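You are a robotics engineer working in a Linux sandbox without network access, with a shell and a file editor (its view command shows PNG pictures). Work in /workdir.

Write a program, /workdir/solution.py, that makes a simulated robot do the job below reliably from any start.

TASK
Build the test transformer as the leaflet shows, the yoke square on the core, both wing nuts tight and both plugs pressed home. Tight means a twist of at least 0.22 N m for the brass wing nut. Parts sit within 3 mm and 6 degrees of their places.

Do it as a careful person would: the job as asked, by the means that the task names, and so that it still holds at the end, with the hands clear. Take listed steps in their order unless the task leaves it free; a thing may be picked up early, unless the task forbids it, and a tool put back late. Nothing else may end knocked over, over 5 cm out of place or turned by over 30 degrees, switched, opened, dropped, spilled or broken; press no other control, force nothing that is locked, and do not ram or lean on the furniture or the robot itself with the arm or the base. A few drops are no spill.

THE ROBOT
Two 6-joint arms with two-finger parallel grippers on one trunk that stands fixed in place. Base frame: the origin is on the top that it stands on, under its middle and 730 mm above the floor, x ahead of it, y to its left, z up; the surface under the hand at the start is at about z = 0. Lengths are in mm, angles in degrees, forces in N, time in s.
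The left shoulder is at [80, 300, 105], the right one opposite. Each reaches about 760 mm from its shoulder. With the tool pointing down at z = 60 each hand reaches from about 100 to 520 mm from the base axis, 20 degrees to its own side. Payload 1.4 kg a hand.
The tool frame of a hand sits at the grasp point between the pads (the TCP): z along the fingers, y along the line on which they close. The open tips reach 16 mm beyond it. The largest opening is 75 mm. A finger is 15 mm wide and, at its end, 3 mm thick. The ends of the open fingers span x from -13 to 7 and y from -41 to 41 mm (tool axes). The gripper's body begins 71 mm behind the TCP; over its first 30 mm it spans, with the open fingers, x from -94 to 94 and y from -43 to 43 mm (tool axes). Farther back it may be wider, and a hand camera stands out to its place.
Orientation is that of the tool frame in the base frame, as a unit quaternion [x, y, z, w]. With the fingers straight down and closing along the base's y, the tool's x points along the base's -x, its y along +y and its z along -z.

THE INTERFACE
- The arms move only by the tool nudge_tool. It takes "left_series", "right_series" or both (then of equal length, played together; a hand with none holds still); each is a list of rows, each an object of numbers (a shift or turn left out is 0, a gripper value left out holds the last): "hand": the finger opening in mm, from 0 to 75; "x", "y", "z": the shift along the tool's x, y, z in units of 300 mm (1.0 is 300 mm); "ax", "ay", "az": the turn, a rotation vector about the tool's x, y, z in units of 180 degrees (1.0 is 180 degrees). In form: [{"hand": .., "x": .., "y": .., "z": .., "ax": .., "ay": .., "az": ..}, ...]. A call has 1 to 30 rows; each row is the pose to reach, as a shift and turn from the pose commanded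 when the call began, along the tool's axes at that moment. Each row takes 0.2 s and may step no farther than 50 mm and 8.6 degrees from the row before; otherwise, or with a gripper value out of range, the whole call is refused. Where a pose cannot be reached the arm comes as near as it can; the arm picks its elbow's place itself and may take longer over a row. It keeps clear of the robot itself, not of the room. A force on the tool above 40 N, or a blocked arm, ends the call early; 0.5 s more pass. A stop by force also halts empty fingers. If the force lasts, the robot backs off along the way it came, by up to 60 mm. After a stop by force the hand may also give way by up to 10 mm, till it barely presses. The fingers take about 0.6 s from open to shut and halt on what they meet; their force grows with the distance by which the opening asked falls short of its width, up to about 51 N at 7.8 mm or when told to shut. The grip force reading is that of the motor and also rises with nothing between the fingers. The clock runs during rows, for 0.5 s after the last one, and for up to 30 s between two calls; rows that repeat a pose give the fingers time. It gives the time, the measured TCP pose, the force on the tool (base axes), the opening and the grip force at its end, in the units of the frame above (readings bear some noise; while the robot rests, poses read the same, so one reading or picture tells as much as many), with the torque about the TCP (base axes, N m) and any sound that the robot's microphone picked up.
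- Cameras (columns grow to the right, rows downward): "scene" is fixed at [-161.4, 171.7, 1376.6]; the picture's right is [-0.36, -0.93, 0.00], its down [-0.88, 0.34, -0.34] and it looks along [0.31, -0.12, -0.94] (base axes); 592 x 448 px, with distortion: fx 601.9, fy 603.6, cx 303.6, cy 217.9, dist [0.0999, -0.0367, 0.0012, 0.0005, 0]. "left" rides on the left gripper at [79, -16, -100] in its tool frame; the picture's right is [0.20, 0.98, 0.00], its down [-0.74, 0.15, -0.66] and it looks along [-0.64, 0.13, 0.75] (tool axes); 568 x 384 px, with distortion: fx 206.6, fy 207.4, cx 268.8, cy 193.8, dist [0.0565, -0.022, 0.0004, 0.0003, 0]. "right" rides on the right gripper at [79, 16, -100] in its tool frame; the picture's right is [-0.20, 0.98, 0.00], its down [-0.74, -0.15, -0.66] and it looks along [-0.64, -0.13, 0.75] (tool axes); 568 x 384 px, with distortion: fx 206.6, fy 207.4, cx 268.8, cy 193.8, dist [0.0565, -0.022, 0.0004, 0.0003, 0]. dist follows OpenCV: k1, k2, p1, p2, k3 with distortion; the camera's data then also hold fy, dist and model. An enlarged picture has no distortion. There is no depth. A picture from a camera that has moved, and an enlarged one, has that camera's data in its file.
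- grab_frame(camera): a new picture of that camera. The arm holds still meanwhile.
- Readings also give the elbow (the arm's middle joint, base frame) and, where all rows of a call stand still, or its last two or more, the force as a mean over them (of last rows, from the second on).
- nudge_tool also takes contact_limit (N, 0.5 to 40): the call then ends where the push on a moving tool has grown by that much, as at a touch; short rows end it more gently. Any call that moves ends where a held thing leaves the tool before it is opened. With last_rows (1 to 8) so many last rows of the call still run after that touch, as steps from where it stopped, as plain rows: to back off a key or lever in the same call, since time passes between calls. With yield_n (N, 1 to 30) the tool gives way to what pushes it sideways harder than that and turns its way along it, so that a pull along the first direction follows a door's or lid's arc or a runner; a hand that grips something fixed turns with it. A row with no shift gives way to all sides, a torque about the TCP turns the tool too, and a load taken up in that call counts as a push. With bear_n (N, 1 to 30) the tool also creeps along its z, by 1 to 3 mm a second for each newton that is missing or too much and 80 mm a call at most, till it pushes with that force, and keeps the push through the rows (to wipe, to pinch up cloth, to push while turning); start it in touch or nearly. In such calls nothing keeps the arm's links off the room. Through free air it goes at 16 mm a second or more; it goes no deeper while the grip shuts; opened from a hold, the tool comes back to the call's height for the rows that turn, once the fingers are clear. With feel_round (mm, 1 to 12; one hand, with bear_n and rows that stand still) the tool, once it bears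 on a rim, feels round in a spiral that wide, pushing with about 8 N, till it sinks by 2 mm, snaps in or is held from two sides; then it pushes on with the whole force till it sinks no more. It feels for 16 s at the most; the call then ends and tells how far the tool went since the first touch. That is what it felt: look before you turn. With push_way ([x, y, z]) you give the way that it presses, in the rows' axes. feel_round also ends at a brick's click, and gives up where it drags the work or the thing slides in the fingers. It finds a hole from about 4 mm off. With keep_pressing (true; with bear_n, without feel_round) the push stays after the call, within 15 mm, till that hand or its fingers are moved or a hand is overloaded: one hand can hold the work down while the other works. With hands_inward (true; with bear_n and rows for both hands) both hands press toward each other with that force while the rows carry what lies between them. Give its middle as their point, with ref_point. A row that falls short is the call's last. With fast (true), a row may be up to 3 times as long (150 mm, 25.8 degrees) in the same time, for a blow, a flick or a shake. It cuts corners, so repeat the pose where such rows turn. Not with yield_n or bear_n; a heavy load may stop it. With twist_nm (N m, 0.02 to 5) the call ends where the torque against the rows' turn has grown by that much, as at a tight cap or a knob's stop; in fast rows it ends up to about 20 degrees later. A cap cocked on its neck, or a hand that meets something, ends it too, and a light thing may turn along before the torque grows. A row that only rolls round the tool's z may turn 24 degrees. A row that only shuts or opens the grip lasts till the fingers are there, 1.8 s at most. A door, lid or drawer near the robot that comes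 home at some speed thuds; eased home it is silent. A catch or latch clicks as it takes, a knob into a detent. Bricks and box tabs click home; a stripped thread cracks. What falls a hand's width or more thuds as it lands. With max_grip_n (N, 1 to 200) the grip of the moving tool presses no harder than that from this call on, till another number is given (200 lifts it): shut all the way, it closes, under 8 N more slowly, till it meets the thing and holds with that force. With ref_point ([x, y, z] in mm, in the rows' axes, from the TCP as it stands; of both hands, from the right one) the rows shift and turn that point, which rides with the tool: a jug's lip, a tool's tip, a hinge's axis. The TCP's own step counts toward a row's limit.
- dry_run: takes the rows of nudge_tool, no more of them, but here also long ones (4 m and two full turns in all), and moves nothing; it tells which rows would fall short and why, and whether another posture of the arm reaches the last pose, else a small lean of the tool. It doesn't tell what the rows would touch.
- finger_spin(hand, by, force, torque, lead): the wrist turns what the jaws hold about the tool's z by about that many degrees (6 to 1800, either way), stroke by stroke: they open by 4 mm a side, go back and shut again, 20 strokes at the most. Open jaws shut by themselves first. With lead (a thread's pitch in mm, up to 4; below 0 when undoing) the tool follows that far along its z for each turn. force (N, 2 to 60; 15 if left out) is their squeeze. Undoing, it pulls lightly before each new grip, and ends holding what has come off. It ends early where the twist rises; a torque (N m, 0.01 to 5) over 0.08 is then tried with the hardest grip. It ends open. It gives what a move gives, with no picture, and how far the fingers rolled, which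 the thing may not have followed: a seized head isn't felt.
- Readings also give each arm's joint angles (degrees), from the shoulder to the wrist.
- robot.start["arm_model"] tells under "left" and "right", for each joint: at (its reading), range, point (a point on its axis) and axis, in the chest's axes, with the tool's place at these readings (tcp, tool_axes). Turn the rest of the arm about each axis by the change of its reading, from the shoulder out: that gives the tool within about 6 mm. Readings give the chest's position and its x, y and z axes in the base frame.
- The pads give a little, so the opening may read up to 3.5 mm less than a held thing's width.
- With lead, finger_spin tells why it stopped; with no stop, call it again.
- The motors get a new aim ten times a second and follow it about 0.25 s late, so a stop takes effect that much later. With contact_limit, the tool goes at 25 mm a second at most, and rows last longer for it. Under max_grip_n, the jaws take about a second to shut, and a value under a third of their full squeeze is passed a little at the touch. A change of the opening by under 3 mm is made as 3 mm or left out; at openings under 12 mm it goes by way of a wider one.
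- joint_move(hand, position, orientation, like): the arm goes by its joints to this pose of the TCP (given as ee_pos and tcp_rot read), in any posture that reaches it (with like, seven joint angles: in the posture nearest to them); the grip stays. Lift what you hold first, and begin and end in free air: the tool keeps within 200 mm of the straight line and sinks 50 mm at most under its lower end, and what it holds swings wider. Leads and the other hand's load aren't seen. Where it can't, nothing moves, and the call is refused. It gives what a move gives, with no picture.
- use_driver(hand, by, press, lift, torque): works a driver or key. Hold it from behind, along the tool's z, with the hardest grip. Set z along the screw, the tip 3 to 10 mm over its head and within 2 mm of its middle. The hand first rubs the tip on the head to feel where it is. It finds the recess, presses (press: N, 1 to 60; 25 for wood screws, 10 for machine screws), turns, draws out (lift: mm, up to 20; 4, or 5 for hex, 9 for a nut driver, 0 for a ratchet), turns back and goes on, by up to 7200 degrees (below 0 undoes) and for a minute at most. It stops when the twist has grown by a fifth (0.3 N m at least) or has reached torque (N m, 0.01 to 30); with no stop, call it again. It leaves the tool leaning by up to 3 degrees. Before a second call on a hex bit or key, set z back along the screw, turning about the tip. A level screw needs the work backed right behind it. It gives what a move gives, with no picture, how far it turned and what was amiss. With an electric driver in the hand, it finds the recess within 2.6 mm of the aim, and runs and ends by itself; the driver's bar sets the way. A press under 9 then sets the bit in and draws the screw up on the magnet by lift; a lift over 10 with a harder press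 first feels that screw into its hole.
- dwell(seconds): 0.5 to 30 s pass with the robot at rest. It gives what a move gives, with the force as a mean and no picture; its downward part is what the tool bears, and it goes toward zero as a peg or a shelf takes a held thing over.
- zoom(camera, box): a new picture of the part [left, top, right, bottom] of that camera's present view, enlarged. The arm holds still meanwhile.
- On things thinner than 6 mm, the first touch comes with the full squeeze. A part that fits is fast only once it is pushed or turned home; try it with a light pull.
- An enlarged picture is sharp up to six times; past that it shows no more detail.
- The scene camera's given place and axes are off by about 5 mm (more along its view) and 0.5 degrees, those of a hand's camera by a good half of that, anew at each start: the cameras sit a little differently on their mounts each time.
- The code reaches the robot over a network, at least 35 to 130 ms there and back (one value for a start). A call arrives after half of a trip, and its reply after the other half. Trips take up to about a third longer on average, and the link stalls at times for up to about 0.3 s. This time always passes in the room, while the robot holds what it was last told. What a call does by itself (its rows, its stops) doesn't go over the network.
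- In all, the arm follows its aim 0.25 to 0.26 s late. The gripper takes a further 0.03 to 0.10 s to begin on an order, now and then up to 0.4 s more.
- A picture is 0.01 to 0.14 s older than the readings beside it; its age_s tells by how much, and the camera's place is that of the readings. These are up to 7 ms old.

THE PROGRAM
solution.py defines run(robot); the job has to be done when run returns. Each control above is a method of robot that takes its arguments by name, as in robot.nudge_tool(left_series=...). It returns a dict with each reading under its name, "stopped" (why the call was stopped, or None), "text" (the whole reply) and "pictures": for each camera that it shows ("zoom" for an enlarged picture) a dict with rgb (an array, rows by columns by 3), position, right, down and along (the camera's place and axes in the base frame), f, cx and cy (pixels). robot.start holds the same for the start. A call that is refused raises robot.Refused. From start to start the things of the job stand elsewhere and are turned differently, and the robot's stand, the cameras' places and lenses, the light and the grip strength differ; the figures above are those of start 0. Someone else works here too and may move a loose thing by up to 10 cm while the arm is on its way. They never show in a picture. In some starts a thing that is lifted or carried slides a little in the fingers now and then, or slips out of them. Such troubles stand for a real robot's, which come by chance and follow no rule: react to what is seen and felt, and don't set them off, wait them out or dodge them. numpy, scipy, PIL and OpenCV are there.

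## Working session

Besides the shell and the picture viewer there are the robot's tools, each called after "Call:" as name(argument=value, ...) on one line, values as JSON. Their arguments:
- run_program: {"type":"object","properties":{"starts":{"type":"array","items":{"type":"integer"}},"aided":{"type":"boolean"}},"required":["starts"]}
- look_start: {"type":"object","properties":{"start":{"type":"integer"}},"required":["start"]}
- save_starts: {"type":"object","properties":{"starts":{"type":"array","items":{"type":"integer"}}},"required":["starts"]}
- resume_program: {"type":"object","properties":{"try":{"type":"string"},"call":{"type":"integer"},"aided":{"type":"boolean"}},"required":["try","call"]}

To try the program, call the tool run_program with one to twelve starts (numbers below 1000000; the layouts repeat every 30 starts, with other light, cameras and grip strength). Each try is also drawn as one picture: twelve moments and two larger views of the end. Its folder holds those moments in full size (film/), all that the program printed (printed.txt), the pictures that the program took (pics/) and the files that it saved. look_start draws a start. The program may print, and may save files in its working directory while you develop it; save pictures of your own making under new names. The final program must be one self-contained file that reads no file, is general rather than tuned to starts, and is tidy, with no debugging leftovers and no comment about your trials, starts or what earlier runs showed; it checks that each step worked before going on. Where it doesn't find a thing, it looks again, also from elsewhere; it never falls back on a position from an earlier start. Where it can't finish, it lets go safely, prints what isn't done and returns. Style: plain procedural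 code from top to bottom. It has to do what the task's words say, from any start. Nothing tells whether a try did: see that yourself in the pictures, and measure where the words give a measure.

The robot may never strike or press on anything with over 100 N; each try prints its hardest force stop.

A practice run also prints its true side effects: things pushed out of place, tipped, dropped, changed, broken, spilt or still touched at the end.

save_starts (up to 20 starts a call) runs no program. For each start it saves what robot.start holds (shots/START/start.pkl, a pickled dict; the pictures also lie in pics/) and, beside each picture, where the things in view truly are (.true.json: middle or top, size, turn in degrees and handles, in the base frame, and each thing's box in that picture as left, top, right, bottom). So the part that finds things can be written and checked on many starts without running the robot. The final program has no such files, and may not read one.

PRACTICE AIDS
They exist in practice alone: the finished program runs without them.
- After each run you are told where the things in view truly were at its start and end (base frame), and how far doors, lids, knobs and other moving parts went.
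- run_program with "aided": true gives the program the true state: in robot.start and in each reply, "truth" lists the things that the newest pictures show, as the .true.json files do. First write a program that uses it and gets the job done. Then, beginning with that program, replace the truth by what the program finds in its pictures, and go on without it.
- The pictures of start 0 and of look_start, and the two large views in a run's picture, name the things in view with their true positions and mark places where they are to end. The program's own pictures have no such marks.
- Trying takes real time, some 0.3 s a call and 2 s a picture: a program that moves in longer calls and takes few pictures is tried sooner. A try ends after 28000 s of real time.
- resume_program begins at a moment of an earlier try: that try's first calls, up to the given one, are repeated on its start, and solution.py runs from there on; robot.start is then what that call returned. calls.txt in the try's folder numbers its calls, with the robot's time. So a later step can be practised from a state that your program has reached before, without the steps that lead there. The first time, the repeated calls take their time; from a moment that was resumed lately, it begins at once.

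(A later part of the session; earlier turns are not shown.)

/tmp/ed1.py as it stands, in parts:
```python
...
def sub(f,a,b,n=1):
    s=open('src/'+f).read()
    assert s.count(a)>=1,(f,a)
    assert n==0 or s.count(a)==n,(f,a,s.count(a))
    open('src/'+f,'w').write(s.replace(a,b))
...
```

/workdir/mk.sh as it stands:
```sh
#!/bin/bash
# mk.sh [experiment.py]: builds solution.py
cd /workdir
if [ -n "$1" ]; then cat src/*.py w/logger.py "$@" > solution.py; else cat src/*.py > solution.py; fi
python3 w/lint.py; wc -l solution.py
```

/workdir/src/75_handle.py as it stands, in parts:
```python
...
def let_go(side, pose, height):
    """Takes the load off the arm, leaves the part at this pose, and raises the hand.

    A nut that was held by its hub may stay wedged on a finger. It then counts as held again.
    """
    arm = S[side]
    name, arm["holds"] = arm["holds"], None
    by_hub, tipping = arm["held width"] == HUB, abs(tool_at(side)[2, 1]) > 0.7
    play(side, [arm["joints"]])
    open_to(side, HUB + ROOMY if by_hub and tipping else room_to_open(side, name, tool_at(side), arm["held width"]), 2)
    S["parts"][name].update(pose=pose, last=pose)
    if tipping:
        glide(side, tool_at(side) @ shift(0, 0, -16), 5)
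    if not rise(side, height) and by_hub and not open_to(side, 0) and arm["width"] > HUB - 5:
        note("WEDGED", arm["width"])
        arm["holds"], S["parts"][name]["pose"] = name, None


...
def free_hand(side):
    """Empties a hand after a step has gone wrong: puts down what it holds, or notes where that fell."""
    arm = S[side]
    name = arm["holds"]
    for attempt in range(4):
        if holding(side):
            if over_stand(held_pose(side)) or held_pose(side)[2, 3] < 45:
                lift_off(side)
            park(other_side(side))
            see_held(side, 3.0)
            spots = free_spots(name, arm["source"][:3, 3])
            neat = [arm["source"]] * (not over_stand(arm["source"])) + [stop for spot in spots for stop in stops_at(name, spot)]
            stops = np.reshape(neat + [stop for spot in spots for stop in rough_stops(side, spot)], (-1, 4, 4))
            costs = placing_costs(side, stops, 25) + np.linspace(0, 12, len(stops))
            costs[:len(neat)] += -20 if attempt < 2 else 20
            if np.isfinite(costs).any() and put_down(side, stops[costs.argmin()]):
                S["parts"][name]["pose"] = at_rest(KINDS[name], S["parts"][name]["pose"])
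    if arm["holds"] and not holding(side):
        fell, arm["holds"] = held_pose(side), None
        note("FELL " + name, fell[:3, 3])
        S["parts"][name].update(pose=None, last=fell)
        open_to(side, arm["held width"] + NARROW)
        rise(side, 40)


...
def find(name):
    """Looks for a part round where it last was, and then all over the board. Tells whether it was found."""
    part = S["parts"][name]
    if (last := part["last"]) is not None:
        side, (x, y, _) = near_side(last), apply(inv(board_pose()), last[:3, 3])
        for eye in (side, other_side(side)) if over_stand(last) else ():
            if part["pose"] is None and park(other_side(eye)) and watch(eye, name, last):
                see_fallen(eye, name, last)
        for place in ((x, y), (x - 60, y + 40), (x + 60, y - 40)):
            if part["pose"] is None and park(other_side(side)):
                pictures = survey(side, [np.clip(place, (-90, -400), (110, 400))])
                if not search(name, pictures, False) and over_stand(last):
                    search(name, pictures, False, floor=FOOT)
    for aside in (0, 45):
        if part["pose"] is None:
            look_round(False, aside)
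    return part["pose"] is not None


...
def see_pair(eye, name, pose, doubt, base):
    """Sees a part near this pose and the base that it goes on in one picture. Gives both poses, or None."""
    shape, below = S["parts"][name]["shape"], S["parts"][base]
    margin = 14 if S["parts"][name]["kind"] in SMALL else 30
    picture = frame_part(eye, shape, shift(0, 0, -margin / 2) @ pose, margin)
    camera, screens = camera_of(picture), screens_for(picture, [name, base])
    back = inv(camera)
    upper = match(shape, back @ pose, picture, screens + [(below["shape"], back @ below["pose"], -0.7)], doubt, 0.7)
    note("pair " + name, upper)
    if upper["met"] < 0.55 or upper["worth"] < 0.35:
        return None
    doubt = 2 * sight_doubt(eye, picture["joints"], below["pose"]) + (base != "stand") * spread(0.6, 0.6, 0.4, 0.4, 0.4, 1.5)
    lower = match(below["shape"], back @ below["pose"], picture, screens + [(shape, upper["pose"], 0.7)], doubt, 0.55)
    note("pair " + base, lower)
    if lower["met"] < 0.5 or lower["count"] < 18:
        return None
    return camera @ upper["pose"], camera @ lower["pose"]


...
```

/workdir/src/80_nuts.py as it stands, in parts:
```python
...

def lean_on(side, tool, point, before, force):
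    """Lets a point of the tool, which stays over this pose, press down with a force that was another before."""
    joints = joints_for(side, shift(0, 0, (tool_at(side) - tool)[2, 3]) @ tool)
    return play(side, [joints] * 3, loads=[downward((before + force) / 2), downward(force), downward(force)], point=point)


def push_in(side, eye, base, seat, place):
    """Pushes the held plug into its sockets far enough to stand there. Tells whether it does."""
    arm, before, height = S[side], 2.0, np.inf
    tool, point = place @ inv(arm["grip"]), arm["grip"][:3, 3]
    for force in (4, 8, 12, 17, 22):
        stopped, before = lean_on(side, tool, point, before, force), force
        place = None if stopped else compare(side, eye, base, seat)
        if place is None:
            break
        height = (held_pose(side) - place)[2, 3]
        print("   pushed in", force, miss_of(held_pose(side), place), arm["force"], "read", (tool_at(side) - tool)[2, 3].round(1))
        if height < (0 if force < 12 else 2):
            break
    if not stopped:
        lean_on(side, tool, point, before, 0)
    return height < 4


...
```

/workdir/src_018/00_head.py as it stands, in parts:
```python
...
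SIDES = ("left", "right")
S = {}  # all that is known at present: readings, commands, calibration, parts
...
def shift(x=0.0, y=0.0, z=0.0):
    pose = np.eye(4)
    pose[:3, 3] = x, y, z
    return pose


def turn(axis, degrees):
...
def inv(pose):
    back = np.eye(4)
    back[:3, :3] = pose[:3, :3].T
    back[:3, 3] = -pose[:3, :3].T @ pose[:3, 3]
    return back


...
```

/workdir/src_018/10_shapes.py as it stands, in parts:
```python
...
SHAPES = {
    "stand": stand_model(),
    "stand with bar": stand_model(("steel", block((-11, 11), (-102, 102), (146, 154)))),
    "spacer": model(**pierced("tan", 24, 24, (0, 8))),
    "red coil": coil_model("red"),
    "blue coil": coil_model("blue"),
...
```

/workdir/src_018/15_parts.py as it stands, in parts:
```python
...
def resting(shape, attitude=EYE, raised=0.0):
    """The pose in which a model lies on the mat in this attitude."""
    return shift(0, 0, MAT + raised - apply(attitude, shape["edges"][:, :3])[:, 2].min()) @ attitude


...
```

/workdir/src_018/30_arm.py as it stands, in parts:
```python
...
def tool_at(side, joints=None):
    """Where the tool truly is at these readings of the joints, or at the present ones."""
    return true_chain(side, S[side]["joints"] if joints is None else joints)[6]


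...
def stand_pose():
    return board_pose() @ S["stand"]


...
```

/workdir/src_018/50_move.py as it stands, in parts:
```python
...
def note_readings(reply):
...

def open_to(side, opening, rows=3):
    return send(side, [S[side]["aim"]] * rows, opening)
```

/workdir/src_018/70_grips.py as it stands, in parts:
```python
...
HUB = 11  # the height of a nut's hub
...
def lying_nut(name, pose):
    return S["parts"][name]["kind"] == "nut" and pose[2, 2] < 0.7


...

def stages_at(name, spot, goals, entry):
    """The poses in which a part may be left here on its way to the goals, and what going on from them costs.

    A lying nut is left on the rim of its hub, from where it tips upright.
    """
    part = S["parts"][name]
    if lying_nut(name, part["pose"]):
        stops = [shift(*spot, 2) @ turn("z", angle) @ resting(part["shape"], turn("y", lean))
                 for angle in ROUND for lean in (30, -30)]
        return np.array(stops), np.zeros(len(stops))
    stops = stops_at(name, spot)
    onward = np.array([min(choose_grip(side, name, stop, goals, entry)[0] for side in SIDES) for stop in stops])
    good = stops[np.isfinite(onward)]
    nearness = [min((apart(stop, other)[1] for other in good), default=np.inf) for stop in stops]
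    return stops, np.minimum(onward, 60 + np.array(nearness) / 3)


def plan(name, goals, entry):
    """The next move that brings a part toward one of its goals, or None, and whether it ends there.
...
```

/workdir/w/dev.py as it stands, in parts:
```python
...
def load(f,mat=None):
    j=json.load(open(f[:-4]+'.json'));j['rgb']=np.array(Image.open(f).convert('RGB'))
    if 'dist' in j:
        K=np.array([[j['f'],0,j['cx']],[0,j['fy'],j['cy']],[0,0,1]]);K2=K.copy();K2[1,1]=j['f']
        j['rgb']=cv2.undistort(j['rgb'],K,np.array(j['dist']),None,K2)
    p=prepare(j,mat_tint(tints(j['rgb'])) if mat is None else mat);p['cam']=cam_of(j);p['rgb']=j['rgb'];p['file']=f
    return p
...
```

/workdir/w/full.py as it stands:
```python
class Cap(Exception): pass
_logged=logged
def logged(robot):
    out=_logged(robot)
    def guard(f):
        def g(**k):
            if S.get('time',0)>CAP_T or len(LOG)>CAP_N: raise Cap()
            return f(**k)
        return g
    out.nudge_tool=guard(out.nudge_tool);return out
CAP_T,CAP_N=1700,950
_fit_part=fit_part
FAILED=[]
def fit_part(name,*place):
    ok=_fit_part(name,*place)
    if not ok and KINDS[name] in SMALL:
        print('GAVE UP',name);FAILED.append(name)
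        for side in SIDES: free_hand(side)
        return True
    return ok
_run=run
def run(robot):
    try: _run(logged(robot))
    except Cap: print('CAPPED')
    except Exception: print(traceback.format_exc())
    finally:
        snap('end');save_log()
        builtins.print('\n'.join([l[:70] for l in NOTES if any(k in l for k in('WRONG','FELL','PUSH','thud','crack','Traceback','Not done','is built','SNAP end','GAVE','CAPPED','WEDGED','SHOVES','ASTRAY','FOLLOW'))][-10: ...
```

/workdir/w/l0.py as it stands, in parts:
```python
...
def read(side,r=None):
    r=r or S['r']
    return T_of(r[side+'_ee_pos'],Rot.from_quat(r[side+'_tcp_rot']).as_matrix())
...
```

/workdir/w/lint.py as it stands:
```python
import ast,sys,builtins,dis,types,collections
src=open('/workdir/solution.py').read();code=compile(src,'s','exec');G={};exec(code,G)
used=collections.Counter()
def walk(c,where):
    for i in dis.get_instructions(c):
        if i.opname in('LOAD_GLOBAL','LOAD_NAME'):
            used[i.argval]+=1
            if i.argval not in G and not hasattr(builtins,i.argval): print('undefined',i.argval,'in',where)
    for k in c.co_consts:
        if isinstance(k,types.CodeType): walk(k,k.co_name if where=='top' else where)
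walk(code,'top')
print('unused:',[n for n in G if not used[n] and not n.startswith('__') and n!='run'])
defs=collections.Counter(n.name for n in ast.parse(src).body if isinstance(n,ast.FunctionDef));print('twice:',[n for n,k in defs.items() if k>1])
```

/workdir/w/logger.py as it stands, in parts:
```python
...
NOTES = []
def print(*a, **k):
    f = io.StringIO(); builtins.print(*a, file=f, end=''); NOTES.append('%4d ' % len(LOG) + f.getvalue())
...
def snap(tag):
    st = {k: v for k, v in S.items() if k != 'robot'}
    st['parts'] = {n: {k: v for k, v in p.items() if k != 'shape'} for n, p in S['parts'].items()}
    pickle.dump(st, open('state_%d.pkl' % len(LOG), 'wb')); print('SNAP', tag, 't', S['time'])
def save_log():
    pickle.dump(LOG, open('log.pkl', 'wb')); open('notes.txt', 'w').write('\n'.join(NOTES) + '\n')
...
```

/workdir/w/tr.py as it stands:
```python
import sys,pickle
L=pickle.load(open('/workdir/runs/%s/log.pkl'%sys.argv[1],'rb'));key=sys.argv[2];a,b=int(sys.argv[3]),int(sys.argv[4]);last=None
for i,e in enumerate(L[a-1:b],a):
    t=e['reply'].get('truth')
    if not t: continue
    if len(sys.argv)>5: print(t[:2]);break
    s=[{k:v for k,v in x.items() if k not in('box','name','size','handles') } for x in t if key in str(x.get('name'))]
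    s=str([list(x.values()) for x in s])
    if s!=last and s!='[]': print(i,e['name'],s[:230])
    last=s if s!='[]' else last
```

```bash
cd /workdir; python3 - <<'E'
exec(open('/tmp/ed1.py').read().split('# 1 match')[0])
sub('75_handle.py','''    if lower["met"] < 0.5 or lower["count"] < 18:''','''    if lower["met"] < (0.38 if "nut" in name else 0.5) or lower["count"] < 18:  # the bar has play on the studs''')
sub('70_grips.py','''def stages_at(name''','''def leaning_at(spot, lean):
    """The poses in which a nut touches the mat at this place with its wings leaning by that much."""
    return np.array([shift(*spot, 2) @ turn("z", angle) @ resting(SHAPES["nut"], turn("y", way * lean))
                     for angle in ROUND for way in (1, -1)])


def stages_at(name''')
sub('70_grips.py','''        stops = [shift(*spot, 2) @ turn("z", angle) @ resting(part["shape"], turn("y", lean))
                 for angle in ROUND for lean in (30, -30)]
        return np.array(stops), np.zeros(len(stops))
''','''        return leaning_at(spot, 30), np.zeros(2 * len(ROUND))
''')
sub('70_grips.py','''    part = S["parts"][name]
    if lying_nut(name, part["pose"]):
        return leaning''','''    if lying_nut(name, S["parts"][name]["pose"]):
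        return leaning''')
sub('75_handle.py','''    A nut that was held by its hub may stay wedged on a finger. It then counts as held again.
''','''    A nut that was held by its hub may stay wedged on a finger, and then counts as held again.
    If it is left with its wings down, these are pressed on the mat, which strips it off.
''')
sub('75_handle.py','''    S["parts"][name].update(pose=pose, last=pose)
    if tipping:''','''    S["parts"][name].update(pose=pose, last=pose)
    if by_hub and pose[2, 2] < -0.7:
        tool = tool_at(side)
        any(lean_on(side, tool, (0, 0, 14), *forces) for forces in ((0, 10), (10, 20), (20, 0)))
    if tipping:''')
sub('75_handle.py','''            stops = np.reshape(neat +''','''            wedged = arm["held width"] == HUB and attempt > 0
            neat = [stop for spot in spots for stop in leaning_at(spot, 145)] if wedged else neat
            stops = np.reshape(neat +''')
sub('75_handle.py','''+= -20 if attempt < 2 else 20''','''+= -20 if attempt < 2 or wedged else 20''')
# lean_on belongs with the moves
s=open('src/80_nuts.py').read();a=s.index('def lean_on');b=s.index('def push_in');fn=s[a:b];open('src/80_nuts.py','w').write(s[:a]+s[b:])
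sub('50_move.py','def open_to(side',fn+'def open_to(side')
E
cat > w/mkres.py <<'E'
"""mkres.py run snapshot_call call body.py -> w/res_now.py : restores a snapshot, then runs body"""
import sys,base64,zlib,pickle
run,k,call,body=sys.argv[1:5]
st=pickle.load(open(f'/workdir/runs/{run}/state_{k}.pkl','rb'));L=pickle.load(open(f'/workdir/runs/{run}/log.pkl','rb'))
for s in ('left','right'): st[s]['lens']={a:b for a,b in st[s]['lens'].items()};st[s]['lens']['rgb']=st[s]['lens']['rgb']*0
c=int(call);last=[e['reply'] for e in L[:c] if 'left_ee_pos' in e['reply']][-1]
aim=L[c]['aim']
blob=base64.b64encode(zlib.compress(pickle.dumps((st,last,aim)))).decode()
open('/workdir/w/res_now.py','w').write(f'''
import base64,zlib
def restore(robot):
    st,last,aim=pickle.loads(zlib.decompress(base64.b64decode("{blob}")))
    S.clear();S.update(st,robot=robot);S.setdefault('snaps',0)
    for p in S['parts'].values(): p['shape']=SHAPES[p['kind']]
    note_readings(last)
    for s in SIDES: S[s]['aim']=aim[s]
'''+open(body).read()+'''
def run(robot):
    try: restore(logged(robot));body()
    except Exception: print(traceback.format_exc())
    finally:
        snap('end');save_log()
        builtins.print('\\n'.join([l[:110] for l in NOTES][-40:]))
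''')
E
cat > w/b1.py <<'E'
def body():
    side,name='right','left nut';part=S['parts'][name];arm=S[side]
    (s,grip,width,goal),_=plan(name,np.array([stand_pose()@shift(0,90,160.5)@turn('z',a) for a in range(0,360,30)]),7.5)
    arm.update({'holds':name,'held width':width,'taken at':grip,'source':part['pose'],'grip':shift(-3.8,0,0)@inv(grip),'opening':0})
    part['pose']=None
    free_hand(side)
    print('holds',arm['holds'],arm['width'],part['pose'])
    find(name);print(part['pose'])
E
python3 w/mkres.py 018_start66 217 233 w/b1.py; ./mk.sh w/res_now.py
```

```text
unused: []
twice: ['run']
2433 solution.py
```

Call:
resume_program(try="018_start66", call=233, aided=true)

```text
start 66: the program ran to its end; ended at 479 s after 23 calls; force stops 0; side effects: none; picture: runs/019_start66/film.png
truly, at the start (base frame, mm): fibre spacer middle [270.0, 125.0, 14.0], turned -90.0 degrees; red coil middle [384.0, 150.0, 35.0], turned 174.0 degrees; fibre spacer middle [270.0, -225.0, 14.0], turned -90.0 degrees; blue coil middle [367.0, -266.0, 35.0], turned -6.0 degrees; insulating plate middle [280.0, 285.0, 25.0], turned -90.0 degrees; iron yoke middle [380.0, 285.0, 23.0], turned -86.0 degrees; clamp bar middle [455.0, 220.0, 26.0], turned -90.0 degrees; brass wing nut middle [401.0, -190.0, 18.0], turned -165.0 degrees; brass wing nut middle [331.0, -348.0, 18.0], turned 103.0 degrees; bridging plug middle [413.0, -400.0, 17.0], turned -117.0 degrees; lamp plug middle [472.0, -369.0, 17.0], turned 14.0 degrees; black measuring lead middle [461.0, 422.0, 2.0]; red measuring lead middle [461.0, 475.0, 2.0]; black test plug middle [592.0, 408.0, 7.0], turned -90.0 degrees; yellow measuring lead middle [462.0, -522.0, 2.0]; transformer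 stand middle [345.0, -50.0, 89.0], turned -90.0 degrees
truly, at the end (base frame, mm): red coil middle [337.0, -8.0, 87.0], turned -90.0 degrees; blue coil middle [337.0, -92.0, 87.0], turned -90.0 degrees; insulating plate middle [345.0, -50.0, 115.0], turned -90.0 degrees; iron yoke middle [345.0, -50.0, 133.0], turned 90.0 degrees; clamp bar middle [346.0, -50.0, 150.0], turned -90.0 degrees; brass wing nut middle [227.0, -29.0, 17.0], turned -111.0 degrees; brass wing nut middle [332.0, -350.0, 17.0], turned 103.0 degrees; bridging plug middle [413.0, -400.0, 17.0], turned -117.0 degrees; lamp plug middle [472.0, -369.0, 17.0], turned 14.0 degrees; transformer stand middle [345.0, -50.0, 89.0], turned -90.0 degrees; transformer kit board middle [365.0, -50.0, 13.0], turned -90.0 degrees; yellow measuring lead middle [462.0, -522.0, 2.0]; blue measuring lead middle [461.0, -575.0, 2.0]; transformer leaflet middle [645.0, 178.0, 133.0], turned -90.0 degrees; yellow test plug middle [592.0, -508.0, 7.0], turned -90.0 degrees; yellow test plug middle [592.0, -536.0, 7.0], turned -90.0 degrees
   1  436.7 held left nut met 0.55 like 0.82 seen 0.44 n 83
   1    moved in hand [ 0.1 -0.2  1.1  0.2 -1.8 -0.3]
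   3  441.6 held left nut met 0.58 like 0.85 seen 0.47 n 93
   3    moved in hand [ 0.4 -0.1 -0.6 -0.   0.4  0.1]
   4    borne 1.0 [-0.29 -0.56  2.41  0.03  0.08 -0.27]
   8  449.3 WEDGED 11.1
   9  449.3 held left nut met 0.51 like 0.85 seen 0.43 n 82
   9    moved in hand [-0.7 -0.4  0.1 -0.1  0.3  0.2]
  11  456.0 held left nut met 0.59 like 0.79 seen 0.43 n 93
  11    moved in hand [-0.1  0.4  0.5 -0.4 -1.4  0.3]
  12    borne 1.0 [-1.11 -1.83  1.37 -0.37 -0.01 -0.02]
  20 holds None 0.0 None
  23  478.7 search left nut met 0.74 like 0.89 seen 1.00 n 68
  23 [[  0.11  -0.34  -0.93 242.31]
 [  0.31  -0.88   0.36 -31.25]
 [ -0.95  -0.33   0.01  16.96]
 [  0.     0
  23 SNAP end t 478.7
```

```bash
cd /workdir; python3 w/tr.py 019_start66 nut 9 23 | cut -c1-70; python3 - <<'E'
import pickle
L=pickle.load(open('/workdir/runs/019_start66/log.pkl','rb'))
for i in range(10,21):
    r=L[i]['reply']
    if 'right_ft_force' in r: print(i+1,r['right_ee_pos'],r['right_ft_force'],r['right_grip_width'])
E
```

```text
9 zoom [[[395.0, -194.0, 79.0], -168.0, 98, [69.0, 88.0]], [[332.0, -3
10 nudge_tool [[[222.0, -21.0, 77.0], -107.0, 150, [61.0, 92.0]], [[33
12 nudge_tool [[[222.0, -22.0, 22.0], -107.0, 150, [7.0, 38.0]], [[332
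14 nudge_tool [[[222.0, -22.0, 22.0], -108.0, 151, [7.0, 38.0]], [[332
15 nudge_tool [[[227.0, -29.0, 17.0], -111.0, 90, [4.0, 30.0]], [[332.
12 [216.6, -8.3, 45.5] [0.2, -2.4, 2.1] 11.1
13 [217.2, -8.5, 46.2] [0.5, 1.1, -1.4] 11.1
14 [219.5, -8.3, 50.7] [0.6, 0.2, 1.6] 24.1
15 [215.6, -7.0, 41.9] [-1.5, 0.9, 9.3] 23.3
16 [214.1, -7.5, 39.4] [-1.7, 0.7, 22.0] 22.6
17 [220.0, -9.2, 44.3] [-2.0, -5.9, 3.0] 24.1
18 [208.2, -4.4, 52.9] [0.9, -2.4, 0.9] 24.1
19 [209.7, -5.7, 112.1] [-0.1, 0.1, -1.2] 24.1
20 [210.1, -5.3, 112.8] [-0.6, 1.1, 0.3] 0.0
21 [259.2, -440.0, 269.6] [-2.2, 0.7, -3.0] 0.0
```

```bash
cd /workdir/w; (timeout 280 python3 smoke.py 24 6 2>&1 | tail -4 | cut -c1-200) & (timeout 280 python3 smoke.py 26 13 2>&1 | tail -4| cut -c1-200); wait; cd ..; ./mk.sh w/full.py
```

```text
26 26s sim 412 
13 26s sim 374  |yoke: l 15>15, HIT hand@thread_on -2, HIT hand@glide -3
24 63s sim 387 
6 75s sim 440  |yoke: l 25>25, HIT hand@glide -5
unused: []
twice: ['fit_part', 'run', 'logged']
2438 solution.py
```

```bash
cd /workdir/w; cat smoke.py | head -70; V=-v timeout 280 python3 smoke.py 13 2>&1 | grep -B8 -A6 HIT | cut -c1-150 | head -60
```

```text
# control flow, reach and clearance of the whole job with a perfect arm and perfect eyes
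from t8 import *
import traceback
G=vars(dev);EV=[];TRUE={};NUT={}
def fplay(side,path,opening=None,loads=None,point=None,fast=False):
    arm=S[side]
    if leeway(side,np.array(path)).min()<-.5: EV.append('REACH@'+sys._getframe(1).f_code.co_name+'/'+sys._getframe(2).f_code.co_name);return 'out of reach'
    ops=np.broadcast_to(opening,len(path));who=sys._getframe(1).f_code.co_name
    for q,o in list(zip(path,ops)):
        if o is not None: fopen(side,o,0)
        if who in('travel',) or np.abs(q-arm['joints']).max()>.5:
            th=things_around(S.get('now'));oa=arm_obstacles(other_side(side));th=th[:1]+oa[:1]+oa[2:]+oa[1:2]+th[1:];nm=['room','forearm','hand','wrist']+[k for k,p in S['parts'].items() if p['pose'] is not None and k!=S.get('now')]
            b=hand_balls(side,round(arm['width']));T=tool_at(side,q)
            o_=other_side(side);b2=hand_balls(o_,round(S[o_]['width']));d=(norm(apply(T,b[:,:3])[:,None]-apply(tool_at(o_),b2[:,:3]))-b[:,3:]-b2[:,3]).min()
            if d<10: EV.append('HANDS@%s %.0f'%(who,d))
            if gap(b,T,th[2:3])<0 and link_gaps(side,q[None],th[2:3])[0]>0: del th[2],nm[2]
            if arm_gap(side,q,b,th)<-1 and not(arm_gap(side,q,b,th[1:])>-1 and arm_gap(side,q,b,th)>-4.5 and who in('glide','bear_down')):
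                g=[min(gap(b,T,[t]),link_gaps(side,q[None],[t])[0]) for t in th];e='HIT %s@%s'%(nm[int(np.argmin(g))] if min(g)<-1 else 'trunk',who)
                if not any(x.startswith(e) for x in EV[-3:]): EV.append(e+' %.0f'%min(g))
        arm['joints']=arm['aim']=q
    S['time']+=.5+.2*len(path);arm['twist']=.5;S['snaps']=S.get('snaps',0)+1
def fopen(side,o,rows=3):
    arm=S[side];arm['opening']=o;arm['width']=max(o,arm['held width']-.5) if arm['holds'] else (33 if o==0 and 'nut' in S.get('now','') and tool_at(side)[2,3]>150 else o)
def fpair(eye,name,pose,doubt,base):
    if 'plug' in name and not any(S[s]['holds'] for s in SIDES):
        NUT[name]=NUT.get(name,0)+1
        if NUT[name]>1: pose=S['parts'][base]['pose']@HOME
    return pose,shift(0,0,min(pose[2,3]-120,0)*(name=='yoke'))@S['parts'][base]['pose']
def fnut(side,name,near,u=4):
    p=S['parts'][name];NUT[name]=NUT.get(name,0)+1;y=90*np.sign((inv(stand_pose())@near)[1,3])
    p['pose']=stand_pose()@shift(0,y,160-3*min(NUT[name]-1,2))@turn('z',70*NUT[name]);return p['pose']
def ffind(name):
    p=S['parts'][name];p['pose']=shift(*(p['last'][:3,3]-TRUE[name][:3,3])*(1,1,0)*.85)@TRUE[name];TRUE[name]=p['pose'];return True
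def fnote(what,*a):
    if what.startswith('PLAN'): EV.append('%s%s %s'%(a[0][0],'' if a[1] else '~',a[2][5:].replace(' ','')))
    elif what[:4] in('WENT','PUSH','FELL'): EV.append(what)
_tr=G['travel'];_w=G['watch']
def ftravel(side,goal,opening=None):
    r=_tr(side,goal,opening)
    if not r: EV.append('NOWAY@'+sys._getframe(1).f_code.co_name)
    return r
def fwatch(*a):
    r=_w(*a)
    if not r: EV.append('NOWATCH')
    return r
G.update(play=fplay,open_to=fopen,see_pair=fpair,see_nut=fnut,find=ffind,note=fnote,print=lambda*a:0,snap=lambda*a:0,travel=ftravel,watch=fwatch,
  see_part=lambda*a:True,see_held=lambda*a:True,see_stand=lambda*a:None,follow_stand=lambda*a:None)
for n in map(int,sys.argv[1:]):
    world(n);S['errors'][[9,27]]=float(os.environ.get('E4',0));S['errors'][[11,29]]=float(os.environ.get('E6',0));S['headroom']=95;S['error doubt']=np.eye(39);NUT.clear();t0=time.time();line='';P=S['parts']
    for k,nm in enumerate(LOOSE):
        if P[nm]['pose'] is None: P[nm]['pose']=stand_pose()@shift(-100,-200-12*k)@turn('z',n*40)@rests(P[nm]['kind'])[0][0]
    for st in STEPS:
        if st[0]=='left nut': del P['bar'];P['stand']['shape']=SHAPES['stand with bar']
        EV.clear();S['now']=st[0];swap_twins(st[0],True);TRUE.update({k:p['pose'] for k,p in P.items()})
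        try: ok=fit_part(*st)
        except Exception: traceback.print_exc();ok=False
        if not ok or any(e[0].isupper() for e in EV) or len(EV)>2 or '-v' in os.environ.get('V',''): line+=' |%s: %s'%(st[0],', '.join(EV[:12]))
        if not ok: line+=' FAILED';break
    print(n,'%.0fs sim %.0f'%(time.time()-t0,S['time']),line,flush=True)
13 25s sim 374  |left spacer: l 15>15 |right spacer: r 15>15 |red coil: r 45>45 |blue coil: r 45>45 |plate: l 15>15 |yoke: l 15>15, HIT hand@thread_on
```

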